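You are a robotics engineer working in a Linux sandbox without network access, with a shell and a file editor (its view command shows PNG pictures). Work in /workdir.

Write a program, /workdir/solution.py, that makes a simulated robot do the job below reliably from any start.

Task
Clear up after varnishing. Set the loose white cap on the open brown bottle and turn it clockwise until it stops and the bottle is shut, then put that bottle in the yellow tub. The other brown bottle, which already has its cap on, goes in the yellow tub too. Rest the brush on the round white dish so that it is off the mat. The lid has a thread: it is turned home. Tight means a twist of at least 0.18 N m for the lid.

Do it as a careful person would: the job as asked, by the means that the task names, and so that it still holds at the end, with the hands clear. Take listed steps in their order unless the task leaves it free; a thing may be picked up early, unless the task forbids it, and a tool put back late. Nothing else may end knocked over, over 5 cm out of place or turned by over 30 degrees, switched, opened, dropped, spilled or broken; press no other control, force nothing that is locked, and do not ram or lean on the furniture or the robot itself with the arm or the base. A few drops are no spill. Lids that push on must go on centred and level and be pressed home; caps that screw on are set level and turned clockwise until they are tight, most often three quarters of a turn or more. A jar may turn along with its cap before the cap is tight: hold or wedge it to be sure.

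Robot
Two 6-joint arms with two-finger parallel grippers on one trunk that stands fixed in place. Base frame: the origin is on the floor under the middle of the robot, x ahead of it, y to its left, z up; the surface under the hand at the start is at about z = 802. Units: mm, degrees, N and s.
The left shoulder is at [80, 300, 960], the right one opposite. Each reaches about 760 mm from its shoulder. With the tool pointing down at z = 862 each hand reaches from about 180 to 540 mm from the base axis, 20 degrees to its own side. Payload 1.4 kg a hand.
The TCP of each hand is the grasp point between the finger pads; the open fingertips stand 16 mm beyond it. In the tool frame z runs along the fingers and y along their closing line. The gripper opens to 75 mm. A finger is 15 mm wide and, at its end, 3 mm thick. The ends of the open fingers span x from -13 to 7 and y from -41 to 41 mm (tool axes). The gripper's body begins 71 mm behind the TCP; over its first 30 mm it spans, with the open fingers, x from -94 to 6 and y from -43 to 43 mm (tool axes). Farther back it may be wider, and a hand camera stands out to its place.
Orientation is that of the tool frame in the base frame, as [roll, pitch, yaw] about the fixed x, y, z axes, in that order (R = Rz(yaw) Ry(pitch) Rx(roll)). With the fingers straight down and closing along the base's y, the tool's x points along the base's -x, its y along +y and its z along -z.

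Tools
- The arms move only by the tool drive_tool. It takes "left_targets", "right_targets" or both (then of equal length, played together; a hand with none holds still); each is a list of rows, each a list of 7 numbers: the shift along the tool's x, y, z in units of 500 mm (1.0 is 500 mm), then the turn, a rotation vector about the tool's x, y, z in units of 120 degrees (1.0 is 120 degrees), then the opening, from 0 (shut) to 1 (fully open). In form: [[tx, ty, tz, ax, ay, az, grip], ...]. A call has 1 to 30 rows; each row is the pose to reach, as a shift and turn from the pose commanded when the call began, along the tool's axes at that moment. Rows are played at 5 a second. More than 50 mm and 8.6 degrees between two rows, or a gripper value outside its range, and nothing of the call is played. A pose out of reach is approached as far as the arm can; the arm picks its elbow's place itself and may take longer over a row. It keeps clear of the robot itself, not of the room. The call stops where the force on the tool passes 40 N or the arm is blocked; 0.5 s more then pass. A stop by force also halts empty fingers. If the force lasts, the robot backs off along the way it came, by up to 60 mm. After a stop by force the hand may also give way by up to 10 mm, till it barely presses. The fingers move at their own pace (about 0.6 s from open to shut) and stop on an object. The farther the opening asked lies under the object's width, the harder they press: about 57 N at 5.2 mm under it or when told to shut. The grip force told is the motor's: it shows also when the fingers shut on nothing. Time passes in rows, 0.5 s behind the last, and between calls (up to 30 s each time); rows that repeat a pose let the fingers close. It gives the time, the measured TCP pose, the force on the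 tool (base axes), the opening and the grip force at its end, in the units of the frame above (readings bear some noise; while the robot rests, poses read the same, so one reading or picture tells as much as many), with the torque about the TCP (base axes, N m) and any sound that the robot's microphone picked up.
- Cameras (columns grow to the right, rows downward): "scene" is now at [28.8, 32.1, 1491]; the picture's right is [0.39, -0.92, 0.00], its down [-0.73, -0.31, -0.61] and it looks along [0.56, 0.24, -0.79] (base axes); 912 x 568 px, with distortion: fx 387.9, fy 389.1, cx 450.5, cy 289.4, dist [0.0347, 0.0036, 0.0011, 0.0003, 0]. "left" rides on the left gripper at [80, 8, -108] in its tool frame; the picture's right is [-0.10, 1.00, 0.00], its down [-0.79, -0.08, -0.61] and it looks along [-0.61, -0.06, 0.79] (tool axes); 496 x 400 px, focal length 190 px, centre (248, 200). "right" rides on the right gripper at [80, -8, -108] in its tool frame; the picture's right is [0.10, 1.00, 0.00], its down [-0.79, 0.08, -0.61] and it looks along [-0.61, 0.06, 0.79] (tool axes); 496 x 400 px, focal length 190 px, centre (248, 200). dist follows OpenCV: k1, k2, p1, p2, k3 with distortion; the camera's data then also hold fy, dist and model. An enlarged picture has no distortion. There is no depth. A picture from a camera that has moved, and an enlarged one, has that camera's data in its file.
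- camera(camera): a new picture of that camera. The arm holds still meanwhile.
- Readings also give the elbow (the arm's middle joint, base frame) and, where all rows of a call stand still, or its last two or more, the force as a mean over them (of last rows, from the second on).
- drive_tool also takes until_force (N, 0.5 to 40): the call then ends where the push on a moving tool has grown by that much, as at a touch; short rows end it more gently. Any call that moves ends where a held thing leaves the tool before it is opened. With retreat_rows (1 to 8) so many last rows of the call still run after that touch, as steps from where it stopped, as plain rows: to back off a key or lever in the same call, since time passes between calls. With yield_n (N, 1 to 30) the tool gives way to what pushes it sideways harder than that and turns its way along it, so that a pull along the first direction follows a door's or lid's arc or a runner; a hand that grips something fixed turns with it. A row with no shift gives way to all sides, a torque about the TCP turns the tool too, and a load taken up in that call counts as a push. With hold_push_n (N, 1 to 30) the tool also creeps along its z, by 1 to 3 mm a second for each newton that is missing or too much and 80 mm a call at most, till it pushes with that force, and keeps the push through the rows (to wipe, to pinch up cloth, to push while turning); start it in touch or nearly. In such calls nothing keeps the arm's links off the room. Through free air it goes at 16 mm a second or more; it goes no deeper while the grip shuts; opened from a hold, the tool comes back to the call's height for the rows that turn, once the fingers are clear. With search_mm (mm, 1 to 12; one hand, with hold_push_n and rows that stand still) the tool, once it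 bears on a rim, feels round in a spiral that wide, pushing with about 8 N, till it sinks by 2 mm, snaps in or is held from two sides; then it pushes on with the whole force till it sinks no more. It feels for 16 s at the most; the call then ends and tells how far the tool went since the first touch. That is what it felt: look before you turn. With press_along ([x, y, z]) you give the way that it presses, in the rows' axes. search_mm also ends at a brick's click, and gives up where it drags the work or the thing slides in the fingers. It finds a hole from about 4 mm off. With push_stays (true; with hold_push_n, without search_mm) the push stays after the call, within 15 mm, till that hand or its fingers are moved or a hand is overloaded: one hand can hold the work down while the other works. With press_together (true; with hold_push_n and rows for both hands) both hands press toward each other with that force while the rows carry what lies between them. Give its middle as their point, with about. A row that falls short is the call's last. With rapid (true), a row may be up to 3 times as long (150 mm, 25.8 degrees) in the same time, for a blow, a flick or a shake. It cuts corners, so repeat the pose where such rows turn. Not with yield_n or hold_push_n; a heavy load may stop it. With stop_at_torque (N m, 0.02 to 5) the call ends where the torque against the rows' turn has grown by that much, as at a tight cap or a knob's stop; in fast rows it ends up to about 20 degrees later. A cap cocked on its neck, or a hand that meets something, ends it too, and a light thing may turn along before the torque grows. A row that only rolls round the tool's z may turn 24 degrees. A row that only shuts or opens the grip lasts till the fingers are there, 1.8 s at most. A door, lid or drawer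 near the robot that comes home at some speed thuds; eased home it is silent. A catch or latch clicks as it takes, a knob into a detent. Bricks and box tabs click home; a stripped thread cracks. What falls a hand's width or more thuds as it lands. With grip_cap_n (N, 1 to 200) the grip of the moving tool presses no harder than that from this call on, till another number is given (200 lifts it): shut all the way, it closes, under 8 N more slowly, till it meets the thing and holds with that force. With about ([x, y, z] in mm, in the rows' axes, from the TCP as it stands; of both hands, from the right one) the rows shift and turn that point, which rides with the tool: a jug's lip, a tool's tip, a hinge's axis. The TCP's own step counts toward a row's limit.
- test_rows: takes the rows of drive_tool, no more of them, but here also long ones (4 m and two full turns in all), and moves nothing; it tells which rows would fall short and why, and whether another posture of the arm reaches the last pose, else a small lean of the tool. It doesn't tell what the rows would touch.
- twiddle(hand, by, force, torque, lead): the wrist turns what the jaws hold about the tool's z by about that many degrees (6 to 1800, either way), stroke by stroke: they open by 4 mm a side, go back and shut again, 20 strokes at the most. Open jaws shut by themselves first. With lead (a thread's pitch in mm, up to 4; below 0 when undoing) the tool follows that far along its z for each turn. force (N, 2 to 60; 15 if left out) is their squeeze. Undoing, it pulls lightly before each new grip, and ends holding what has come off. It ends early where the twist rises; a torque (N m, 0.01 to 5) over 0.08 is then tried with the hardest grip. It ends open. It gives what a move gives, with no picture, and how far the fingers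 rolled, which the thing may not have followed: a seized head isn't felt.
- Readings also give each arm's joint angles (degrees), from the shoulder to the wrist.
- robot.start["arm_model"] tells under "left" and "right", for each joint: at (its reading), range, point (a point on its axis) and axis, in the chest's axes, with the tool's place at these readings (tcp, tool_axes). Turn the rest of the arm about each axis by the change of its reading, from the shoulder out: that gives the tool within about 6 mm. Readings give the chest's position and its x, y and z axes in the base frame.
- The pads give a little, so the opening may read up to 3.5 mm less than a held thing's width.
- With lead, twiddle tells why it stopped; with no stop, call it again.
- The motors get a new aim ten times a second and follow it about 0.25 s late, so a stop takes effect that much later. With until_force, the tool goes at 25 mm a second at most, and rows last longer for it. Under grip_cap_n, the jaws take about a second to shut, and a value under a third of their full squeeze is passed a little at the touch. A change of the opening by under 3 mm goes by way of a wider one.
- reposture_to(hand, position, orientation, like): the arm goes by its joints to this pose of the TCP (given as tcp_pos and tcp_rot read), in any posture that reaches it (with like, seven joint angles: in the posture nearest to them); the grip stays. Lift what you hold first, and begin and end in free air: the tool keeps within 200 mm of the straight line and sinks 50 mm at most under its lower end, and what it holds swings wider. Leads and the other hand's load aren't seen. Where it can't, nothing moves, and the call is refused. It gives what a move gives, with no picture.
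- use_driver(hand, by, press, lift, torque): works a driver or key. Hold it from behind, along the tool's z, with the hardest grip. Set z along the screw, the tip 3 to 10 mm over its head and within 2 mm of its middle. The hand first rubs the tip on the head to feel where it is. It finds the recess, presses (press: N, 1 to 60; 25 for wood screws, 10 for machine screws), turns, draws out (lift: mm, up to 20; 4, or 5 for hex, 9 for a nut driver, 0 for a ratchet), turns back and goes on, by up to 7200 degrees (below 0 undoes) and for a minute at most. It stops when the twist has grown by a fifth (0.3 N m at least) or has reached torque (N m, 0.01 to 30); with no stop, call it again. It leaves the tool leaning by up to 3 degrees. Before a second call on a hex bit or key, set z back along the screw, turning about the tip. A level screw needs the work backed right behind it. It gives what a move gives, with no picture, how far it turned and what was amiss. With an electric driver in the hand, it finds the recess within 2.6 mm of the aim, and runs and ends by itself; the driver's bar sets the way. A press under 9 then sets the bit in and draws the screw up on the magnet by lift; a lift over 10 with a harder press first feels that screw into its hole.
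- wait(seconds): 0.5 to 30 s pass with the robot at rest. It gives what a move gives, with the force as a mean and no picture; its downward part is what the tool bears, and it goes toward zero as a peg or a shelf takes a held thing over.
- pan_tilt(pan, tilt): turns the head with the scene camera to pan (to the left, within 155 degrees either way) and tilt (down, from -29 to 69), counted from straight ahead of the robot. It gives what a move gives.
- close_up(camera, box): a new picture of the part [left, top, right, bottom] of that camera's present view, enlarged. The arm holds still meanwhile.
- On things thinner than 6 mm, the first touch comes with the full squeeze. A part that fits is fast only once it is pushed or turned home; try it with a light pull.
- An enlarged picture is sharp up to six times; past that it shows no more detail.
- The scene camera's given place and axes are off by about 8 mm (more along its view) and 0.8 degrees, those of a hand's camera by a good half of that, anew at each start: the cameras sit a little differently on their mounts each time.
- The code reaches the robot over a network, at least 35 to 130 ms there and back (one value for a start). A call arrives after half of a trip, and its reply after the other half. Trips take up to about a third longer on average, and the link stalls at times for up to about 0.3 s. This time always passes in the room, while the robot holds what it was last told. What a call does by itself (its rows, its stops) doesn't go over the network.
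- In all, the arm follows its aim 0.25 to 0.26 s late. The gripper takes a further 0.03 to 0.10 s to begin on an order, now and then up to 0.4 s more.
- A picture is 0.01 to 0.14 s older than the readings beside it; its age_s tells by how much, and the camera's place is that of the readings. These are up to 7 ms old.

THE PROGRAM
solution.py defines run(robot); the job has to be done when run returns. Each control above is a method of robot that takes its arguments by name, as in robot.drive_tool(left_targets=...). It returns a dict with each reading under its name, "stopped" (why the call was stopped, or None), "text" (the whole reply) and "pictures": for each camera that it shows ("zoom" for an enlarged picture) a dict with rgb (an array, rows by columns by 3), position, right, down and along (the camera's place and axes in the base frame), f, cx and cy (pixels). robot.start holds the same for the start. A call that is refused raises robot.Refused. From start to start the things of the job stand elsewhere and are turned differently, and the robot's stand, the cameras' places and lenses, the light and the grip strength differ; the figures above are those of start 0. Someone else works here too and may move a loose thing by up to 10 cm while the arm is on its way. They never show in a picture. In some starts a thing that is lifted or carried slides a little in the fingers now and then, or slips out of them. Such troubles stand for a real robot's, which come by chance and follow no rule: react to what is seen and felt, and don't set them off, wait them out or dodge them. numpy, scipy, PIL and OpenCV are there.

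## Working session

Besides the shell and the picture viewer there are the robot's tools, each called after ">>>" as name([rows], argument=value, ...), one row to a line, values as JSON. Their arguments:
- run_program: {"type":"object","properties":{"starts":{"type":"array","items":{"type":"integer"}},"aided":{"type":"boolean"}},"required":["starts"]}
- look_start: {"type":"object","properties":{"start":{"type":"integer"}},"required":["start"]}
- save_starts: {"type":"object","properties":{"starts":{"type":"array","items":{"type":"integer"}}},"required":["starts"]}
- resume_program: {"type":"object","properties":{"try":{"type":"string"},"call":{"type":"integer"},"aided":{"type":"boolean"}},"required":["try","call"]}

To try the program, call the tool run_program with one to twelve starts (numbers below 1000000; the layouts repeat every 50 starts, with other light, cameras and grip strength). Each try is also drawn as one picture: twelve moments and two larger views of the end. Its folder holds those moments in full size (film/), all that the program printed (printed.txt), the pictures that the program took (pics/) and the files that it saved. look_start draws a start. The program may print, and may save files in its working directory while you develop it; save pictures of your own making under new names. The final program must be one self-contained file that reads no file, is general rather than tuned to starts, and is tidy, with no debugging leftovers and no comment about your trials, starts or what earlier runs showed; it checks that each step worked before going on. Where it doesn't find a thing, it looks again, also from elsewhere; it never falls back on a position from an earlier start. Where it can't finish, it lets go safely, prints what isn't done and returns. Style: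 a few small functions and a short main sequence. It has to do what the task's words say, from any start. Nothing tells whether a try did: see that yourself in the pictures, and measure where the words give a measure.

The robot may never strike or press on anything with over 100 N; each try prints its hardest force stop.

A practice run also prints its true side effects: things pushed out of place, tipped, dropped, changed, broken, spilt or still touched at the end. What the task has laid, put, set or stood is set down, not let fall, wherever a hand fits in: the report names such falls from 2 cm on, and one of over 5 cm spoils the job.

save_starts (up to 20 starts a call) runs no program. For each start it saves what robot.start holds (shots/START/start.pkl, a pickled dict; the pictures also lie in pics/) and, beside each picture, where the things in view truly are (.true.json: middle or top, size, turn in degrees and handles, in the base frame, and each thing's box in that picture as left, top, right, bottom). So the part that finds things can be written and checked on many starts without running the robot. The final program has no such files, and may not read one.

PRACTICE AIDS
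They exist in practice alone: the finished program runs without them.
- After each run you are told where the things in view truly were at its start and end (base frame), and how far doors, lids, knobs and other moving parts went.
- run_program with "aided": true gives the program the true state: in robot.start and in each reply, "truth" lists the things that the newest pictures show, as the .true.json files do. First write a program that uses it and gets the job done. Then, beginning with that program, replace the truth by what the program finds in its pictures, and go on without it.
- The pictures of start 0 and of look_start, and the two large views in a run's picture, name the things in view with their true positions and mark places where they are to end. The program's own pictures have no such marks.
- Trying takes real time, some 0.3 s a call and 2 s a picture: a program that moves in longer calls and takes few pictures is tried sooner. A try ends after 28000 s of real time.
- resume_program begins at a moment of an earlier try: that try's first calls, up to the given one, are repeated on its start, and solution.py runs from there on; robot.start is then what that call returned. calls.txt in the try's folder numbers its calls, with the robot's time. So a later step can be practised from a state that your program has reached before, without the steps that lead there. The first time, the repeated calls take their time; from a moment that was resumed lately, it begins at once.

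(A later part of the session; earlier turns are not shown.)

```bash
cd /workdir && cat src/c_robot.py src/d_sensing.py
```

```text
# ---------------------------------------------------------------- what is known, and how well

class Belief:
    """A joint estimate (mean and covariance) of the robot's own errors and of the things' places."""

    def __init__(self):
        self.slots, self.mean, self.cov = {}, np.zeros(0), np.zeros((0, 0))

    def __getitem__(self, name):
        return self.mean[self.slots[name]]

    def assume(self, name, values, doubt):
        if name not in self.slots:
            self.slots[name] = len(self.mean) + np.arange(len(doubt))
            self.mean, self.cov = np.pad(self.mean, (0, len(doubt))), np.pad(self.cov, (0, len(doubt)))
        slots = self.slots[name]
        self.mean[slots] = values
        self.cov[slots] = self.cov[:, slots] = 0
        self.cov[slots, slots] = np.square(doubt)

    def learn(self, names, misfit, limit=30):
        """Adjust the named estimates till misfit() is least, unless that would be too great a surprise."""
        def errors(change):
            self.mean = before + gain @ change
            return np.r_[misfit(), change]

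        before, slots = self.mean, np.concatenate([self.slots[name] for name in names])
        gain = self.cov[:, slots] @ inv(np.linalg.cholesky(self.cov[np.ix_(slots, slots)])).T
        fit = least_squares(errors, np.zeros(len(slots)), method='lm', max_nfev=200)
        if 2 * fit.cost > limit:
            self.mean = before
            return False
        self.mean = before + gain @ fit.x
        self.cov = self.cov + gain @ (inv(fit.jac.T @ fit.jac) - np.eye(len(slots))) @ gain.T
        return True


# ---------------------------------------------------------------- the robot

class Eye:
    """A camera whose given place is corrected by what has been learnt of its errors."""

    def __init__(self, cell, name):
        self.cell, self.name = cell, name

    def look(self):
        return View(self.cell.call('camera', camera=self.name)['pictures'][self.name], self)

    def zoom(self, view, points, room=1.5):
        """An enlarged picture of the points, which the plain view shows."""
        pixels = view.project(points)
        half = np.clip((room * np.ptp(pixels, axis=0) / view.size).max(), 1 / 6, 0.8) * view.size / 2
        centre = np.clip((pixels.min(0) + pixels.max(0)) / 2, half, view.size - half)
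        box = np.round(np.r_[centre - half, centre + half]).astype(int).tolist()
        return View(self.cell.call('close_up', camera=self.name, box=box)['pictures']['zoom'], self)


class Head(Eye):
    def __init__(self, cell):
        super().__init__(cell, 'scene')
        cell.belief.assume('scene', 0, [8, 6, 6, 0.6, 0.6, 0.6])

    def true_frame(self, given):
        pan, tilt = self.cell.now['head pan, tilt']
        mount = shift(*given[:3, 3]) @ turn('z', pan) @ turn('y', tilt)
        return mount @ nudge(self.cell.belief['scene']) @ inv(mount) @ given


FRICTION = np.array([0.22, 0.65, 0.35, 0.25, 0.17, 0.33])
PLAY = np.array([0.05, 0.12, 0.12, 0.15, 0.12, 0.3])
STIFFNESS = np.radians([80, 80, 80, 10, 10, 10])
SAG = np.array([0.0, 0.5, 0.8])
HAND_CAMERA = shift(80, 0, -108)


class Arm(Eye):
    """An arm that is told true poses: it allows for its joints' offsets, sag and friction."""

    def __init__(self, cell, side):
        super().__init__(cell, side)
        self.sign = 1 if side == 'left' else -1
        self.base = shift(60, 300 * self.sign, 960)
        self.sent, self.opening, self.load = self.read_frame(), 1.0, None
        cell.belief.assume(side, 0, [0.5, 1.5, 1.5, 2, 2, 2.3, 0.5, 0.4, 0.3, 4, 4, 4, 0.4, 0.4, 0.4])

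    def read(self, what):
        return np.array(self.cell.now[f'{self.name}_{what}'])

    def read_frame(self):
        frame = shift(*self.read('tcp_pos'))
        frame[:3, :3] = Rotation.from_euler('xyz', self.read('tcp_rot'), degrees=True).as_matrix()
        return frame

    def joints(self):
        return solve_joints(self.base, self.read_frame())

    def aim(self):
        return solve_joints(self.base, self.sent)

    def joint_errors(self, joints):
        errors = self.cell.belief[self.name]
        return errors[:6] + np.r_[0, (SAG + errors[6:9]) * np.sin(np.radians(np.cumsum(joints[1:4]))), 0, 0]

    def frame(self):
        """Where the tool truly is."""
        joints = self.joints()
        return chain(self.base, joints + self.joint_errors(joints))[-1]

    def pose(self):
        return tool_pose(self.frame())

    def true_frame(self, given):
        mount = HAND_CAMERA @ nudge(self.cell.belief[self.name][9:]) @ inv(HAND_CAMERA)
        return self.frame() @ mount @ inv(self.read_frame()) @ given

    def joints_for(self, frame):
        """The joint readings at which the tool truly has that frame."""
        joints = solve_joints(self.base, frame)
        return joints - self.joint_errors(joints - self.joint_errors(joints))

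    def polar(self, pose):
        """A pose as [radius, swing, z, heading against the swing, tilt] about the shoulder."""
        away = pose[:2] - self.base[:2, 3]
        return np.array([norm(away), bearing(away), pose[2], wrap(pose[3] - bearing(away)), pose[4]])

    def unpolar(self, polar):
        place = apply(self.base @ turn('z', polar[1]), [polar[0], 0, 0])
        return np.array([*place[:2], polar[2], polar[1] + polar[3], polar[4]])

    def give(self, joints, push):
        """How far the aim must lie beyond these joint angles for the tool to push down with that force."""
        frames = chain(self.base, joints)
        torques = [frame[:3, 'xyz'.index(axis)] @ np.cross(frames[-1][:3, 3] - frame[:3, 3], [0, 0, -push]) / 1000
                   for axis, frame in zip(JOINT_AXES, frames)]
        return torques / STIFFNESS

    def send(self, frames, **options):
        rows = [[*(as_change(inv(self.sent) @ f) / np.repeat([500, 120], 3)).tolist(), self.opening] for f in frames]
        stopped = self.cell.call('drive_tool', **{self.name + '_targets': rows}, **options)['stopped']
        self.sent = self.read_frame() if stopped else frames[-1]
        if stopped:
            raise Trouble(f'the {self.name} arm was stopped: {stopped}')

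    def play(self, aims, step):
        """Drive through these joint aims by up to step mm a row, starting and ending softly."""
        aims = np.array([self.aim(), *np.clip(aims, JOINT_LOW, JOINT_HIGH)])
        frames = [chain(self.base, aim)[-1] for aim in aims]
        moves = [as_change(inv(a) @ b) for a, b in zip(frames, frames[1:])]
        way = np.cumsum([0] + [max(norm(move[:3]), 6 * norm(move[3:]), 1e-6) / step for move in moves])
        calls = int(way[-1] / 13) + 1
        times = np.linspace(0, 1, int(1.9 * way[-1] / calls) + 4)[1:]
        for call in range(calls):
            marks = (call + times ** 3 * (10 - 15 * times + 6 * times ** 2)) * way[-1] / calls
            self.send([chain(self.base, aim)[-1] for aim in np.transpose([np.interp(marks, way, a) for a in aims.T])])

    def go(self, *poses, step=45, push=0):
        """Move through the poses, each joint aimed ahead by its friction; push is a downward force to keep up."""
        corners = [self.polar(np.asarray(pose, float)) for pose in (self.pose(), *poses)]
        way = [self.unpolar(p) for a, b in zip(corners, corners[1:]) for p in np.linspace(a, b, 13)[1:]]
        joints = np.array([self.joints()] + [self.joints_for(tool_frame(pose)) for pose in way])
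        aims, slack = [], np.zeros(6)
        for before, after in zip(joints, joints[1:]):
            slack = np.clip(slack + (after - before) / PLAY, -1, 1)
            aims.append(after + slack * FRICTION + self.give(after, push))
        self.play(aims, step)

    def settle(self, pose, within=1.5):
        """Go slowly to the pose, then urge on the joints that stick short of it."""
        self.go(pose, step=12)
        goal = self.joints_for(tool_frame(pose))
        urge = (self.aim() - goal) / FRICTION
        for tries in range(12):
            if norm((self.pose() - pose)[:3] * (1, 1, 0.6)) < within:
                break
            left = goal - self.joints()
            way = np.sign(left) * (np.abs(left) > PLAY)
            urge = np.clip(np.where(way * urge > 0, urge + 0.3 * way, 0.6 * way), -2.5, 2.5)
            self.send([chain(self.base, np.clip(goal + urge * FRICTION, JOINT_LOW, JOINT_HIGH))[-1]])
        print('   settled', tries, self.pose() - pose)  # DEV

    def dip(self, depth, push):
        """Sink from the shoulder alone, so that the other joints add no sideways error."""
        joints = self.joints()
        joints[1] += np.degrees(depth / (self.polar(self.pose())[0] - SHOULDER)) + FRICTION[1]
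        self.play([joints, joints + self.give(joints, push)], 6)

    def grip(self, gap, **options):
        """Open or shut the fingers to that gap and return the gap that they keep."""
        self.opening = gap / 75
        self.send([self.sent] * 2, **options)
        return float(self.read('finger_gap'))


class Cell:
    """The robot, its latest readings and the frames of the things."""

    def __init__(self, robot):
        self.robot, self.now, self.belief, self.things = robot, robot.start, Belief(), {}
        self.head, self.arms = Head(self), [Arm(self, 'right'), Arm(self, 'left')]

    def call(self, tool, **arguments):
        reply = getattr(self.robot, tool)(**arguments)
        if 'head pan, tilt' in reply:
            self.now = reply
        return reply
# ---------------------------------------------------------------- finding the things

THINGS = ('tub', 'open bottle', 'other bottle', 'dish', 'brush', 'cap')


def standing(x, y, heading=0.0):
    return shift(x, y, TABLE) @ turn('z', heading)


def explained(cell, view, name, frame):
    """Whether the line of sight to that frame passes through another thing."""
    pixel = view.project(middle(name, frame))
    sight = np.array([view.on_level(pixel, TABLE + height) for height in range(1, 80, 4)])
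    return any(distance(sight, other, place).min() < 0 for other, place in cell.things.items() if other != name)


def hints(cell, view, name):
    """Frames at which the view may show the thing: first where it was, then elsewhere."""
    if name in cell.things:
        frame = spot(view, name, cell.things[name], 10, flat_freedom(name, 0.3))
        if frame is not None:
            yield frame
    for score, frame in search(view, name):
        if score > 0.15 and not explained(cell, view, name, frame):
            yield frame


def find(cell, view, name):
    """Check the view's hints of the thing in enlarged pictures; return the best (picture, frame) or None."""
    best, found = 0.55, None
    for frame in itertools.islice(hints(cell, view, name), 5):
        close = view.eye.zoom(view, skin(name, frame))
        frame = refine(close, name, match(close, name, frame, 10)[1], flat_freedom(name, 0.3))
        score = quality(close, name, frame)
        if score > best:
            best, found = score, (close, frame)
        if best > 0.7:
            break
    return found


def learn_from(cell, view, name, frame):
    """Improve the estimates of the camera and of the thing from the thing's edges in the view."""
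    def misfit():
        camera = view.eye.true_frame(view.given) @ nudge(cell.belief['jitter'])
        return edge_gaps(view, edges, standing(*cell.belief[name]), camera) / noise

    edges, _ = find_edges(view, name, frame, 1.5)
    blur = 0.25 + 0.25 * view.scale(middle(name, frame))
    edges = edges[np.abs(edge_gaps(view, edges, frame)) < 2 * blur]
    noise = blur * np.sqrt(len(edges) / 8)
    if len(edges) < 15 or not cell.belief.learn([view.eye.name, name, 'jitter'], misfit):
        return False
    view.frame = view.eye.true_frame(view.given)
    cell.things.update({thing: standing(*cell.belief[thing]) for thing in cell.things})
    return True


def learn_all(cell, view):
    """Learn from each known thing in a hand's view; return how many served."""
    cell.belief.assume('jitter', 0, [0.6, 0.6, 0.6, 0.12, 0.12, 0.12])
    count = 0
    for name in list(cell.things):
        frame = spot(view, name, cell.things[name], 25 if count else 60, flat_freedom(name, 8))
        count += frame is not None and learn_from(cell, view, name, frame)
    return count


def survey(cell, view):
    """Add to the known things those that the view shows."""
    cell.belief.assume('jitter', 0, [0.3, 0.3, 0.3, 0.03, 0.03, 0.03])
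    for name in THINGS:
        found = None if name in cell.things else find(cell, view, name)
        if found:
            close, frame = found
            cell.things[name] = frame
            cell.belief.assume(name, [*frame[:2, 3], bearing(frame[:, 0])], [99, 99, 20 if name in HEADINGS else 0.01])
            learn_from(cell, close, name, frame)
            view.frame = close.frame


def fingertip(view, point):
    """The pixel of the black fingertip that stands against something pale near that point."""
    corner = np.round(view.project(point)).astype(int) - 45
    window = view.sample(np.mgrid[0:90, 0:110].T + corner).mean(2)
    limit = window.min() + 0.3 * (np.median(window[:40]) - window.min())
    dark = cv2.morphologyEx((window <= limit).astype(np.uint8), cv2.MORPH_OPEN, np.ones((3, 3)))
    _, labels, stats, _ = cv2.connectedComponentsWithStats(dark)
    rows, columns = np.nonzero(labels == 1 + stats[1:, cv2.CC_STAT_AREA].argmax())
    return corner + (columns[rows < rows.min() + 3].mean(), rows.min() - 0.5)


def learn_fingertips(cell, arm):
    """Learn how the hand's camera sits from where it sees the open fingertips."""
    def misfit():
        return (view.project(apply(arm.frame(), tips), arm.true_frame(view.given)) - seen).ravel() / 0.7

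    view = View(cell.call('close_up', camera=arm.name, box=[168, 120, 328, 249])['pictures']['zoom'], arm)
    tips = np.array([[5.0, side * (arm.read('finger_gap') / 2 + 1.1), 16] for side in (-1, 1)])
    seen = np.array([fingertip(view, tip) for tip in apply(arm.frame(), tips)])
    return cell.belief.learn([arm.name], misfit, 16)


# ---------------------------------------------------------------- getting to know the robot

WALL_VIEWS = [(330, 8, 1130, 0, 78), (330, 8, 1130, 10, 78), (330, 8, 1130, -10, 72)]
MAT_VIEWS = [(260, 32, 1020, 0, 20), (400, 18, 980, 60, 10), (400, 50, 980, -60, 10), (480, 30, 960, 0, 40)]


def inward(arm, polar):
    """A pose given about the shoulder, with its angles counted toward the robot's middle."""
    return arm.unpolar(np.multiply(polar, [1, -arm.sign, 1, -arm.sign, 1]))


def park(arm):
    """Draw the hand up and back to the shoulder; the left one also swings out of the head's sight."""
    parked = (170, 55 if arm.name == 'left' else 0, 980, 0, 0)
    if norm(arm.pose()[:3] - arm.unpolar(parked)[:3]) > 20:
        rise(arm)
        _, swing, _, heading, _ = arm.polar(arm.pose())
        arm.go(arm.unpolar((170, swing, 980, heading, 0)), arm.unpolar(parked))


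def calibrate(cell, arm):
    arm.go(inward(arm, (170, 8, 1000, 0, 0)))
    for polar in WALL_VIEWS:
        arm.go(inward(arm, polar))
        if learn_fingertips(cell, arm):
            break
    for polar in MAT_VIEWS:
        arm.go(inward(arm, polar))
        view = arm.look()
        print('learned', arm.name, learn_all(cell, view))  # DEV
        survey(cell, view)
```

```bash
cd /workdir && cat src/e_planning.py
```

```text
# ---------------------------------------------------------------- choosing grips and places

HOMES = {'cap': 'open bottle', 'capped bottle': 'tub', 'other bottle': 'tub', 'brush': 'dish'}
GRIPS = {'cap': [(0, 0.5, 26)], 'capped bottle': [(0, 67, 26)], 'other bottle': [(0, 59, 26)],
         'brush': [(20, 1, 38), (-62, 1, 22)]}
TILTS = (10, 20, 30, 37, 44, 50, 58, 65, 72)
FINGER_END = (6.5, 0, 16)
EASY_ROOM = np.array([10, 10, 60, 15, 40, 40])
NECK, TUB_FLOOR, DISH_RIM = 76, 4, 29
RISE = shift(0, 0, 65)
FIRST_TURN = [turn('z', -angle) for angle in range(15, 91, 15)]


def hand_points(gap):
    """Points on the fingers, the gripper's body and, last, the camera, in the tool frame."""
    fingers = [(x, side * (gap / 2 + thick), 16 - 87 * back) for back in np.linspace(0, 1, 9) for side in (-1, 1)
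               for thick in (0, 3 + 17 * back) for x in np.linspace(7, -8 - 86 * back, 2 + int(6 * back))]
    body = itertools.product(np.linspace(-94, 7, 6), np.linspace(-55, 55, 7), [-75])
    camera = itertools.product((20, 45, 70, 95), (-20, 0, 20), (-100, -125))
    return np.array([*fingers, *body, *camera])


def hold(height, tilt, along=0, heading=0):
    """The frame of a thing in the tool's, if the leaning fingers come down to that height on it."""
    finger_end = shift(along, 0, height) @ turn('z', heading) @ shift(tilt / 8 - 5) @ turn('y', 180 - tilt)
    return shift(*FINGER_END) @ inv(finger_end)


def holding(frame, held):
    """The hand's pose at which the held thing has that frame."""
    return tool_pose(frame @ inv(held))


def turned(places):
    return [(cost, frame @ turn('z', angle)) for cost, frame in places for angle in range(0, 360, 15)]


def strain(arm, tool):
    """How awkward the tool frame is for the arm: near its limits, twisted, or swung out toward the fixtures."""
    joints = arm.joints_for(tool)
    room = np.minimum(joints - JOINT_LOW, JOINT_HIGH - joints)
    if room.min() < 4:
        return np.inf
    outward = max(arm.sign * joints[0] + 10, 0)
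    return np.sum((np.maximum(EASY_ROOM - room, 0) / 25) ** 2) + norm(joints[4:] / 90) ** 2 + (outward / 20) ** 2


def clearance(cell, points, but):
    return min([distance(points, name, frame).min() for name, frame in cell.things.items() if name not in but] + [99])


def crowding(cell, tool, gap, but):
    """How near the hand comes to the things, and its camera to the mat (0 if it is well clear)."""
    points = apply(tool, hand_points(gap))
    room = min(clearance(cell, points, but), points[-24:, 2].min() - TABLE)
    return np.inf if room < 4 else (max(22 - room, 0) / 8) ** 2


def best_place(cell, arm, held, places, gap, but, moves=(RISE,)):
    """Of the (cost, frame) places for a held thing, the one where the hand is best off, also after the moves."""
    def tools(frame):
        return [frame @ move @ inv(held) for move in (np.eye(4), *moves)]

    ahead = [(cost, frame) for cost, frame in places if abs(arm.polar(holding(frame, held))[3]) < 115]
    rated = [(cost + max(strain(arm, tool) for tool in tools(frame)), frame) for cost, frame in ahead]
    best = np.inf, None
    for cost, frame in sorted(rated, key=lambda place: place[0]):
        if cost >= best[0]:
            break
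        cost += max(crowding(cell, tool, gap, but) for tool in tools(frame))
        best = min(best, (cost, frame), key=lambda place: place[0])
    return best


def nearest_arm(cell, frame):
    return min(cell.arms, key=lambda arm: norm(frame[:2, 3] - arm.base[:2, 3]))


def tub_places(cell, name):
    """Places on the tub's floor; those to one side, as the arm comes, leave room for the next bottle."""
    tub, places = cell.things['tub'], []
    approach = turn('z', -bearing(tub[:2, 3] - nearest_arm(cell, tub).base[:2, 3]))
    for cost, long, wide in ((0, 32, 15), (1.5, 38, 23)):
        for x, y in itertools.product((-long, -long / 2, 0, long / 2, long), (-wide, wide)):
            frame = tub @ shift(x, y, TUB_FLOOR)
            room = clearance(cell, apply(frame, [0, 0, 30]), (name, 'tub')) - 20
            aside = abs(apply(approach, (frame - tub)[:3, 3])[1])
            if room > 3:
                places.append((cost + (max(15 - room, 0) / 8) ** 2 + (45 - aside) / 20, frame))
    return places


def home_places(cell, name):
    if name == 'cap':
        return turned([(0, cell.things['open bottle'] @ shift(0, 0, NECK))])
    if name == 'brush':
        return [(0, frame @ shift(-15)) for _, frame in turned([(0, cell.things['dish'] @ shift(0, 0, DISH_RIM))])]
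    return turned(tub_places(cell, name))


def free_places(cell, name):
    """Free places on the mat between where things have stood, best where the next arm can take the thing on."""
    arm = nearest_arm(cell, cell.things[HOMES[name]])
    spots = {tuple(np.round((a + (b - a) * part) / 30) * 30)
             for a, b in itertools.combinations(cell.ground, 2) for part in np.linspace(0, 1, 7)}
    spots = sorted(spots, key=lambda spot: abs(norm(spot - arm.base[:2, 3]) - 490))
    places = []
    for spot in spots:
        room = clearance(cell, np.array([*spot, TABLE + 5]), [name]) - sum(BULKS[name][:3:2])
        if room > 20 and len(places) < 16:
            places.append((abs(norm(spot - arm.base[:2, 3]) - 490) / 50 + max(70 - room, 0) / 20, standing(*spot)))
    return turned(places)


def best_goal(cell, arm, name, held, width, home):
    """The best (cost, frame) to take the held thing to: where it belongs, or else a free place on the mat."""
    if not home:
        return best_place(cell, arm, held, free_places(cell, name), width + 20, [name])
    moves = [RISE, *FIRST_TURN[1::2]] if name == 'cap' else [RISE]
    return best_place(cell, arm, held, home_places(cell, name), width + 14, [name, HOMES[name]], moves)


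def plan_grip(cell, name, arms, starts):
    """The best (arm, held, width, start frame) to take the thing home by, or else to move it on."""
    for home in (True, False):
        plans = []
        for arm, (along, height, width), tilt in itertools.product(arms, GRIPS[name], TILTS):
            for heading in (0, 180) if name in HEADINGS else (0,):
                held = hold(height, tilt, along, heading)
                cost, start = best_place(cell, arm, held, starts, width + 24, [name])
                if cost < np.inf:
                    plans.append((cost + best_goal(cell, arm, name, held, width, home)[0], arm, held, width, start))
        best = min(plans, key=lambda plan: plan[0], default=[np.inf])
        if best[0] < (12 if home else np.inf):
            return best[1:]
    raise Trouble(f'no hand can get at the {name}')
```

```bash
cd /workdir && cat src/f_skills.py exp/head.py exp/e6.py
```

```text
# ---------------------------------------------------------------- carrying things

CRUISE = TABLE + 98


def up(pose, height):
    return pose + np.array([0, 0, height, 0, 0])


def aloft(arm, pose):
    """The pose, at the height where the hand and its load pass over everything on the mat."""
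    points = hand_points(0) if arm.load is None else np.vstack([hand_points(0), skin(*arm.load)])
    return up(pose, CRUISE - apply(tool_frame(pose), points)[:, 2].min())


def rise(arm):
    pose = arm.pose()
    if pose[2] < aloft(arm, pose)[2] - 8:
        arm.go(aloft(arm, pose), step=25)


def travel(arm, pose):
    rise(arm)
    arm.go(aloft(arm, pose))


def sight(cell, name, arm):
    """Find the thing anew, with the hand's camera or else the head's; return how far it has moved."""
    for eye in (arm, cell.head):
        found = find(cell, eye.look(), name)
        if found:
            moved = np.abs(skin(name, found[1]) - skin(name, cell.things[name])).max()
            print(f'   {eye.name} sees {name} at', found[1][:3, 3], f'moved {moved:.1f} q {quality(found[0], name, found[1]):.2f}')  # DEV
            cell.things[name] = found[1]
            return moved
    raise Trouble(f'the {name} is not to be seen')


def placed_as(frame, start):
    """The start frame, brought to where the round thing's frame is."""
    return shift(*(frame - start)[:3, 3]) @ start


def close_on(cell, arm, name, frame, width):
    """Shut the fingers on the thing, which has that frame, and note how it sits in the hand."""
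    held = inv(arm.frame()) @ frame
    gap = arm.grip(0)
    if not width - 6 < gap < width + 3:
        raise Trouble(f'the fingers missed the {name}')
    held[1, 3] = 0
    arm.load = name, held
    cell.things.pop(name, None)


def pick(cell, name):
    for _ in range(4):
        frame = cell.things[name]
        starts = [(0, frame)] if name in HEADINGS else turned([(0, frame)])
        arm, held, width, start = plan_grip(cell, name, cell.arms, starts)
        clear_way(cell, arm)
        arm.grip(width + 24)
        travel(arm, holding(start, held))
        if sight(cell, name, arm) < 12:
            break
    else:
        raise Trouble(f'the {name} does not stay put')
    start = cell.things[name] if name in HEADINGS else placed_as(cell.things[name], start)
    arm.go(up(holding(start, held), 14), step=25)
    arm.settle(holding(start, held))
    show(arm, 'at ' + name)  # DEV
    close_on(cell, arm, name, start, width)
    rise(arm)
    show(arm, 'lifted')  # DEV
    return arm


def clear_way(cell, arm):
    for other in cell.arms:
        if other is not arm:
            park(other)


def bring(cell, arm):
    """Carry the load over its home; return the frame to give it there, or None if that is out of reach."""
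    name, held = arm.load
    for _ in range(4):
        cost, goal = best_goal(cell, arm, name, held, arm.read('finger_gap'), True)
        if cost > 15:
            return None
        travel(arm, holding(goal, held))
        home = cell.things[HOMES[name]]
        if sight(cell, HOMES[name], arm) < 12:
            return shift(*(cell.things[HOMES[name]] - home)[:3, 3]) @ goal
    raise Trouble(f'the {HOMES[name]} does not stay put')


def set_down(cell, arm, goal):
    name, held = arm.load
    arm.go(up(holding(goal, held), 14), step=20)
    arm.settle(up(holding(goal, held), 3))
    arm.dip(4, 1)
    show(arm, 'set')  # DEV
    cell.things[name] = shift(0, 0, (goal - arm.frame() @ held)[2, 3]) @ arm.frame() @ held
    arm.load = None
    arm.grip(arm.read('finger_gap') + 15)
    rise(arm)


def set_aside(cell, arm):
    name, held = arm.load
    _, goal = best_goal(cell, arm, name, held, arm.read('finger_gap'), False)
    if goal is None:
        raise Trouble(f'there is no free place for the {name}')
    travel(arm, holding(goal, held))
    set_down(cell, arm, goal)


def fetch(cell, name):
    """Get the thing into a hand over its home, by way of the mat if need be; return the arm and the goal."""
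    for _ in range(3):
        arm = next((arm for arm in cell.arms if arm.load), None) or pick(cell, name)
        goal = bring(cell, arm)
        if goal is not None:
            return arm, goal
        set_aside(cell, arm)
    raise Trouble(f'the {name} cannot be brought to the {HOMES[name]}')


def put_away(cell, name):
    set_down(cell, *fetch(cell, name))


# ---------------------------------------------------------------- shutting the bottle

CAP_FOOT = 69
TIGHT = 0.36
PECKS = (0, 0, 1.8, -1.8, 0.9, -0.9, 3.4, -3.4)


def aim_cap(cell, arm):
    """Measure, in one enlarged picture, how the cap sits in the fingers and where the bottle stands."""
    bottle, cap = cell.things['open bottle'], arm.frame() @ arm.load[1]
    close = arm.zoom(arm.look(), np.vstack([skin('open bottle', bottle), skin('cap', cap)]), 1.25)
    bottle = spot(close, 'open bottle', bottle, 4, flat_freedom('open bottle', 0.2))
    seen = refine(close, 'cap', cap, np.array([2, 2, 0.2, 0, 0, 0]), (3, 1.5, 1))
    print('   aim: bottle', None if bottle is None else (bottle - cell.things['open bottle'])[:3, 3], 'cap', (inv(cap) @ seen)[:3, 3], find_edges(close, 'cap', seen, 1)[1])  # DEV
    if bottle is None:
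        raise Trouble('the open bottle is not under the cap')
    cell.things['open bottle'], arm.load = bottle, ('cap', inv(arm.frame()) @ seen)


def seat_cap(cell, arm, goal):
    """Lower the cap lightly till it sinks over the neck; where it meets the rim, lift it and try beside."""
    for offset in PECKS:
        arm.go(up(holding(goal, arm.load[1]), 12), step=15)
        aim_cap(cell, arm)
        goal = placed_as(cell.things['open bottle'] @ shift(0, 0, NECK), goal)
        arm.settle(up(holding(goal @ shift(offset), arm.load[1]), 3), 0.7)
        arm.dip(8.5, 2)
        cap = arm.frame() @ arm.load[1]
        print('   peck', offset, (inv(goal) @ cap)[:3, 3])  # DEV
        if cap[2, 3] < TABLE + NECK - 2.4:
            return placed_as(cap, goal)
    raise Trouble('the cap does not go over the neck')


def start_thread(cell, arm, cap):
    """Give the seated cap its first turn, and lift the bottle by it."""
    held = arm.load[1]
    arm.go(holding(cap, held), step=10, push=6)
    show(arm, 'pressed')  # DEV
    arm.go(*[holding(cap @ move, held) for move in FIRST_TURN], step=25, push=6)
    show(arm, 'turned')  # DEV
    arm.go(arm.pose(), step=10)
    arm.load = 'capped bottle', held @ shift(0, 0, TABLE - (arm.frame() @ held)[2, 3])
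    del cell.things['open bottle']
    rise(arm)
    show(arm, 'hanging')  # DEV


def meeting_place(cell, arm, helper):
    """The bottle's frames, as each of the two hands faces it, where they can both hold it in the air."""
    options = []
    for radius, swing in itertools.product((300, 330), (20, 30, 40, 50)):
        pose = inward(arm, (radius, swing, TABLE + 88, 0, 0))
        frame = shift(*pose[:3]) @ turn('z', pose[3])
        cost, side = best_place(cell, helper, BODY_HOLD, turned([(0, frame)]), 75, [], [shift(-80)])
        options.append((cost + strain(arm, frame @ inv(TURNING_HOLD)) + max(400 - pose[0], 0) / 100, frame, side))
    cost, frame, side = min(options, key=lambda option: option[0])
    if cost == np.inf:
        raise Trouble('there is no room for both hands')
    return frame, side


BODY_HOLD, TURNING_HOLD = hold(6, 85), hold(CAP_FOOT + 2, 0)


def take_cap(cell, arm, helper, heading, held):
    """Let go of the cap and grip it anew, while the helper holds the bottle."""
    def bottle():
        return placed_as(helper.frame() @ helper.load[1], turn('z', heading))

    arm.load = None
    arm.grip(42)
    arm.go(up(arm.pose(), 16), step=20)
    arm.go(up(holding(bottle(), held), 16), step=40)
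    arm.settle(holding(bottle(), held), 1.0)
    close_on(cell, arm, 'capped bottle', bottle(), 26)


def twist(arm):
    """Turn the cap clockwise through one stroke, step by step; return whether it got tight."""
    held = arm.load[1]
    bottle = arm.frame() @ held
    for angle in range(6, 121, 6):
        arm.go(holding(shift(0, 0, -angle / 120) @ bottle @ turn('z', -angle), held))
        show(arm, f'tw{angle}')  # DEV
        if abs(arm.read('wrist_torque')[2]) > TIGHT:
            arm.go(arm.pose())
            return True
    return False


def tighten(cell, arm):
    """Hold the bottle with the other hand and turn the cap till it is tight."""
    helper = cell.arms[1 - cell.arms.index(arm)]
    frame, side = meeting_place(cell, arm, helper)
    travel(arm, holding(frame, arm.load[1]))
    arm.settle(holding(frame, arm.load[1]))
    helper.grip(75)
    travel(helper, holding(side @ shift(-80), BODY_HOLD))
    helper.go(holding(side @ shift(-80), BODY_HOLD), step=25)
    side = placed_as(arm.frame() @ arm.load[1], side)
    helper.go(holding(side @ shift(-12), BODY_HOLD), step=20)
    helper.settle(holding(side, BODY_HOLD))
    show(helper, 'helper')  # DEV
    close_on(cell, helper, 'capped bottle', side, 40)
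    save_state(cell, 'both')  # DEV
    for _ in range(6):
        take_cap(cell, arm, helper, bearing(frame[:, 0]) + 55, TURNING_HOLD)
        if twist(arm):
            break
    else:
        raise Trouble('the cap does not get tight')
    _, held, _, _ = plan_grip(cell, 'capped bottle', [arm], [(0, frame)])
    take_cap(cell, arm, helper, bearing(frame[:, 0]), held)
    helper.load = None
    helper.grip(75)
    helper.go(holding(side @ shift(-80), BODY_HOLD), step=25)
    park(helper)


def shut_bottle(cell):
    arm, goal = fetch(cell, 'cap')
    save_state(cell, 'over')  # DEV
    start_thread(cell, arm, seat_cap(cell, arm, goal))
    save_state(cell, 'hanging')  # DEV
    tighten(cell, arm)
import sys, pickle, time
sys.path.insert(0, '/workdir')
import dev
np.set_printoptions(precision=2, suppress=True, linewidth=220)


def save_state(cell, name):
    pickle.dump((cell.belief.__dict__, cell.things, cell.ground, [(a.sent, a.opening, a.load) for a in cell.arms]), open(name + '.pkl', 'wb'))
    print('STATE', name, 'after call', cell.robot.n)


def load_state(cell, path):
    b, cell.things, cell.ground, arms = pickle.load(open(path, 'rb'))
    cell.belief.__dict__.update(b)
    for a, x in zip(cell.arms, arms):
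        a.sent, a.opening, a.load = x


def show(arm, tag=''):
    q = arm.joints()
    print(f"{tag:10s} t{arm.cell.now['clock']:.1f} pose", arm.pose(), 'lag', solve_joints(arm.base, arm.sent) - q, 'F', arm.read('wrist_force'), 'M', arm.read('wrist_torque'),
          'gap', arm.read('finger_gap'), arm.cell.now['stopped'] or '', [l for l in arm.cell.now['text'].split('\n') if not l.startswith(('left', 'right', 'chest', 'head', 'clock'))] or '')


def truth(cell, camera='scene', box=None):
    r = cell.call('close_up', camera=camera, box=box) if box else cell.call('camera', camera=camera)
    for t in r.get('truth', []):
        if t['name'] in ('lid', 'varnish bottle'):
            print('    ', t['name'], t['size'], t['centre'], 'yaw', t['yaw'], 'tilt', t['tilt'], t['foot_top_z'], {k: v for k, v in t.items() if k not in ('name', 'size', 'centre', 'yaw', 'tilt', 'foot_top_z', 'box')} or '')
    return r


def run(robot):
    robot = dev.Log(robot)
    cell = Cell(robot)
    for arm in cell.arms:
        cell.call('reposture_to', hand=arm.name, position=arm.read('tcp_pos').tolist(), orientation=arm.read('tcp_rot').tolist())
        park(arm)
    cell.call('pan_tilt', pan=0, tilt=56)
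    survey(cell, cell.head.look())
    for arm in cell.arms[::-1]:
        calibrate(cell, arm)
        park(arm)
        print(cell.belief[arm.name])
    print({k: v[:2, 3] for k, v in cell.things.items()})
    cell.ground = [f[:2, 3] for f in cell.things.values()]
    save_state(cell, 'ready')
    shut_bottle(cell)
    save_state(cell, 'shut')
    for name in ('capped bottle', 'other bottle', 'brush'):
        put_away(cell, name)
        save_state(cell, name[:4])
    for arm in cell.arms:
        park(arm)
    cell.head.look()
```

```bash
cd /workdir; cat off.py dev.py mont.py t9.py t19.py
```

```text
import glob
for f in sorted(glob.glob('/workdir/src/*.py')): exec(open(f).read())
import dev,time,pickle,sys
np.set_printoptions(precision=2,suppress=True,linewidth=220)
NM={'tub':'tub','open':'open bottle','shut':'other bottle','dish':'dish','brush':'brush','cap':'cap'}
class Fake:
    def __init__(s,start): s.start=start
def draw(view,items,scale=1):
    im=np.clip(view.image[...,::-1]*60,0,255).astype(np.uint8).copy()
    if scale!=1: im=cv2.resize(im,None,fx=scale,fy=scale)
    S=lambda p:np.round(((p+.5)*scale-.5)*16).astype(np.int32)
    for name,frame in items:
        for _,_,px in outlines(view,name,frame): cv2.polylines(im,[S(px)],True,(0,255,0),1,cv2.LINE_AA,4)
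        for e in find_edges(view,name,frame,1.5)[0]: cv2.circle(im,tuple(S(e[5:])),24,(0,0,255),-1,cv2.LINE_AA,4)
    return im
def masks(view):
    return (np.dstack([view.masks['white'],view.masks['white']*.8+view.masks['yellow'],view.masks['brown']+view.masks['yellow']]).clip(0,1)*255).astype(np.uint8)
class Plain:
    def true_frame(s,g): return g
class Replay:
    """Gives a run's logged replies in order."""
    class Refused(Exception): pass
    def __init__(s,d,n=0):
        s.L=dev.readlog(d); s.pm=dev.picmap(d); s.start=s.L[n][3]; s.n=n; s.tag=None
    def __getattr__(s,name):
        def f(**kw):
            s.n+=1; n,nm,k,r,tag=s.L[s.n]
            if nm!=name: raise SystemExit(f'replay left at call {n}: {name} instead of {nm}')
            r=dict(r)
            if r['pictures']: r['pictures']={c:dev.loadpic(s.pm[n]) for c in r['pictures']}
            return r
        return f
import numpy as np, cv2, pickle, json, time
from scipy.spatial.transform import Rotation as Rot
def Rx(a): return Rot.from_euler('x',a,degrees=True).as_matrix()
def Ry(a): return Rot.from_euler('y',a,degrees=True).as_matrix()
def Rz(a): return Rot.from_euler('z',a,degrees=True).as_matrix()
DOWN=np.diag([-1.,1,-1])
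SG={'left':-1,'right':1}
UP,FORE,BEND,WR=264.0,252.2,13.75,73.9
OFF=np.array([44.,0,166.4])
def fk(side,q):
    s=SG[side]; q1,q2,q4,q5,q6,q7=q
    A=Rz(s*q1); z=np.array([0,0,1.])
    W=np.array([60,-300*s,960.])+A@(np.array([20,0,0])+UP*Ry(q2)@z+FORE*Ry(q2+q4-BEND)@z+WR*Ry(q2+q4+q5)@z)
    R=A@Ry(q2+q4+q5-180)@Rx(-s*(q6-90))@Rz(-s*q7)@DOWN
    return W+R@OFF,R
def ik(side,p,R):
    s=SG[side]; W=p-R@OFF-[60,-300*s,960.]
    a=np.degrees(np.arctan2(W[1],W[0]))
    b,c,d=Rot.from_matrix(Rz(-a)@R@DOWN).as_euler('YXZ',degrees=True)
    r=np.hypot(W[0],W[1])-20+WR*np.sin(np.radians(b)); h=W[2]+WR*np.cos(np.radians(b))
    D=np.hypot(r,h)
    e=np.arccos(np.clip((D*D-UP**2-FORE**2)/(2*UP*FORE),-1,1))
    q2=np.degrees(np.arctan2(r,h)-np.arctan2(FORE*np.sin(e),UP+FORE*np.cos(e)))
    q4=np.degrees(e)+BEND
    return np.array([s*a,q2,q4,b+180-q2-q4,90-s*c,-s*d]),D
def tool(az,tilt=0): return Rz(az)@Ry(-tilt)@DOWN
def Q(r,side): return np.delete(np.array(r[side+'_joint angles']),2)
def pose(r,side): return np.array(r[side+'_tcp_pos']),Rot.from_euler('xyz',r[side+'_tcp_rot'],degrees=True).as_matrix()
def names(tr):
    T={}
    for th in tr:
        n=th['name']
        if n=='varnish bottle': n='open' if th['size'][2]>70 else 'shut'
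        if n=='lid': n='cap' if 'cap' not in T and th['centre'][2]<830 else 'lid2'
        T[{'yellow parts tub':'tub','glue brush':'brush','glue dish':'dish'}.get(n,n)]=th
    return T
def proj(p,X):
    X=np.atleast_2d(X)-p['position']
    x=X@p['right']/(X@p['along']); y=X@p['down']/(X@p['along'])
    if 'dist' in p:
        k1,k2,p1,p2,k3=p['dist']; r2=x*x+y*y; g=1+k1*r2+k2*r2**2+k3*r2**3
        x,y=x*g+2*p1*x*y+p2*(r2+2*x*x), y*g+p1*(r2+2*y*y)+2*p2*x*y
    return np.c_[p['cx']+p['f']*x,p['cy']+p.get('fy',p['f'])*y]
def loadpic(path):
    p=json.load(open(path+'.json'))
    for k in ('position','right','down','along'): p[k]=np.array(p[k])
    p['rgb']=cv2.cvtColor(cv2.imread(path+'.png'),cv2.COLOR_BGR2RGB)
    return p
class Log:
    def __init__(s,robot):
        s.r=robot; s.start=robot.start; s.Refused=robot.Refused; s.n=0; s.f=open('log.pkl','wb'); s.last=robot.start; s.tag=None
        s.put('start',{},robot.start)
    def put(s,name,kw,r):
        r=dict(r); r['pictures']={k:{a:b for a,b in v.items() if a!='rgb'} for k,v in r.get('pictures',{}).items()}
        pickle.dump((s.n,name,kw,r,s.tag),s.f); s.f.flush()
    def __getattr__(s,name):
        def f(**kw):
            s.n+=1; r=getattr(s.r,name)(**kw); s.put(name,kw,r)
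            if 'left_tcp_pos' in r: s.last=r
            return r
        return f
def readlog(d):
    out=[]; f=open(d+'/log.pkl','rb')
    while True:
        try: out.append(pickle.load(f))
        except EOFError: return out
class Arm:
    def __init__(s,robot,side):
        s.robot,s.side=robot,side; s.cmd=pose(robot.start,side); s.grip=1.0
    def read(s): return pose(s.robot.last,s.side)
    def to(s,p,R=None,grip=None,step=40,hold=0,**kw):
        p0,R0=s.cmd; R=R0 if R is None else R; p=np.array(p,float)
        if grip is not None: s.grip=grip
        w=Rot.from_matrix(R0.T@R).as_rotvec(degrees=True); d=R0.T@(p-p0)
        n=int(max(1,np.ceil(np.linalg.norm(d)/step),np.ceil(np.linalg.norm(w)/8)))
        rows=[[*(d*k/n/500),*(w*k/n/120),s.grip] for k in range(1,n+1)]
        rows=[[float(x) for x in r] for r in rows+[rows[-1]]*hold]
        r=s.robot.drive_tool(**{s.side+'_targets':rows},**kw)
        s.cmd=(p,R); return r
LIM=np.array([[-148,173],[-88,118],[2,175],[-88,88],[2,178],[-118,118]])
def okq(side,p,R,m=4,Dmax=505):
    q,D=ik(side,np.array(p,float),R)
    return D<Dmax and np.all(q>LIM[:,0]+m) and np.all(q<LIM[:,1]-m)
def nomcam(side,p,R):
    s=-SG[side]
    al=np.array([-0.61,-0.06*s,0.79]); ri=np.array([-0.10*s,1,0]); al/=np.linalg.norm(al); ri-=al*(al@ri); ri/=np.linalg.norm(ri)
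    return dict(position=p+R@[80,8*s,-108],right=R@ri,down=R@np.cross(al,ri),along=R@al,f=189.6,cx=248,cy=200)
def jto(a,q1,grip=None,**kw):
    p0,R0=a.cmd; q0,_=ik(a.side,p0,R0)
    if grip is not None: a.grip=grip
    n=1
    while True:
        P=[fk(a.side,q0+(q1-q0)*k/n) for k in range(n+1)]
        if all(np.linalg.norm(A[0]-B[0])<42 and Rot.from_matrix(A[1].T@B[1]).magnitude()<np.radians(8) for A,B in zip(P,P[1:])): break
        n+=1
    P=P[1:]
    while P:
        p0,R0=a.cmd
        rows=[[*map(float,R0.T@(p-p0)/500),*map(float,Rot.from_matrix(R0.T@R).as_rotvec(degrees=True)/120),a.grip] for p,R in P[:20]]
        r=a.robot.drive_tool(**{a.side+'_targets':rows},**kw); a.cmd=P[:20][-1]; P=P[20:]
    return r
def picmap(d):
    import glob
    fs=[f[:-4] for f in sorted(glob.glob(d+'/pics/*.png'),key=lambda f:int(f.split('/')[-1].split('_')[0])) if not f.split('/')[-1].startswith('000_')]
    ns=[n for n,name,kw,r,tag in readlog(d) if r['pictures'] and n>0]
    return dict(zip(ns,fs))
import sys, cv2, numpy as np
def mont(ims, cols, h=None, labels=None):
    h=h or ims[0].shape[0]
    ims=[cv2.resize(i,(int(round(i.shape[1]*h/i.shape[0])),h),interpolation=cv2.INTER_AREA if h<i.shape[0] else cv2.INTER_CUBIC) for i in ims]
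    if labels:
        for i,l in zip(ims,labels): cv2.putText(i,str(l),(4,16),0,0.5,(0,255,255),1)
    rows=[np.hstack(ims[i:i+cols]) for i in range(0,len(ims),cols)]
    w=max(r.shape[1] for r in rows)
    return np.vstack([np.pad(r,((0,0),(0,w-r.shape[1]),(0,0))) for r in rows])
if __name__=='__main__':
    out,cols,h=sys.argv[1],int(sys.argv[2]),int(sys.argv[3])
    fs=sys.argv[4:]
    cv2.imwrite(out,mont([cv2.imread(f) for f in fs],cols,h,[f.split('/')[-1][:-4] for f in fs]))
exec(open('src/a_geometry.py').read()+open('src/b_vision.py').read())
import pickle, time, lib0
class Eye:
    height_doubt=3
    def true_frame(s,g): return g
NM={'tub':'tub','open':'open bottle','shut':'other bottle','dish':'dish','brush':'brush','cap':'cap'}
t=time.time()
for i in range(40):
    s=lib0.load(i); T=lib0.truth(i,'scene'); v=View(s['pictures']['scene'],Eye()); out=f'{i:2d}'; known={}
    for k,n in NM.items():
        f=search(v,n)
        def free(fr):
            m=middle(n,fr); ray=m+np.linspace(0,0.2,30)[:,None]*(v.frame[:3,3]-m)
            ray=np.vstack([ray,m-np.linspace(0,0.05,10)[:,None]*(v.frame[:3,3]-m)])
            return all(distance(ray,a,b).min()>0 for a,b in known.items())
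        f=[x for x in f if free(x[1])]
        if f: f=f[:1]+[x for x in f[1:] if norm(x[1][:2,3]-f[0][1][:2,3])>20]
        if k not in T or not f: out+=f' | {k} --- {f[0][0] if f else 0:.2f}    '; continue
        d=norm(f[0][1][:2,3]-T[k]['centre'][:2])
        if f[0][0]>0.5: known[n]=f[0][1]
        out+=f" | {k} {d:3.0f} {f[0][0]:.2f} {f[1][0] if len(f)>1 else 0:.2f}"
        if n in HEADINGS: out+=f" {wrap((bearing(f[0][1][:,0])-T[k]['yaw'])*(2 if k=='tub' else 1)):.0f}"
    print(out)
print(time.time()-t)
exec(open('off.py').read())
import json
def mkcell(n):
    st=pickle.load(open(f'shots/{n}/start.pkl','rb')); cell=Cell(Fake(st))
    tr={}
    for c in ('scene','left','right'):
        try: tr.update(dev.names(json.load(open(f'shots/{n}/pics/000_{c}.true.json'))['things']))
        except FileNotFoundError: pass
    for k,v in NM.items():
        if k in tr: cell.things[v]=standing(*tr[k]['centre'][:2],tr[k]['yaw'] if v in HEADINGS else 0)
    cell.tr=tr
    return cell
def plan(cell,name,places,but,moves=(RISE,)):
    out=[]
    f=cell.things[name]
    starts=[(0,g) for g in ([f] if name in HEADINGS else turned([f]))]
    for arm in cell.arms:
        for held,w in holds(name):
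            c1,a=best_place(cell,arm,held,starts,w+22,[name])
            if c1==np.inf: continue
            c2,b=best_place(cell,arm,held,places,w+14,[name]+but,moves)
            if c2<np.inf: out.append((c1+c2,c1,c2,arm,w,arm.polar(tool_pose(a@inv(held))),arm.polar(tool_pose(b@inv(held))),arm.joints_for(b@inv(held))[2]))
    if not out: return 'NONE'
    c,c1,c2,arm,w,a,b,e=min(out,key=lambda o:o[0])
    return f'{arm.name[0]} w{w} t{a[4]:.0f} c{c1:.1f}+{c2:.1f} r{a[0]:.0f}/{b[0]:.0f} h{a[3]:.0f}/{b[3]:.0f} e{e:.0f}'
if __name__=='__main__':
  for n in range(40):
    cell=mkcell(n); T=cell.things
    if len(T)<6: print(n,'missing',set(NM.values())-set(T)); continue
    t=time.time()
    a=plan(cell,'cap',[(0,g) for g in turned([T['open bottle']@shift(0,0,72)])],['open bottle'],(RISE,turn('z',-45),turn('z',-90)))
    del T['cap'],T['open bottle']
    spots=[T['tub']@shift(x,y,5) for x in (-32,32) for y in (-17,0,17)]
    b=plan(cell,'other bottle',[(0,g) for g in turned(spots)],['tub'])
    del T['other bottle']
    c=plan(cell,'brush',[(0,g@shift(-15)) for g in turned([T['dish']@shift(0,0,29)])],['dish'])
    print(n,'|',a,'|',b,'|',c,f'{time.time()-t:.1f}s')
```

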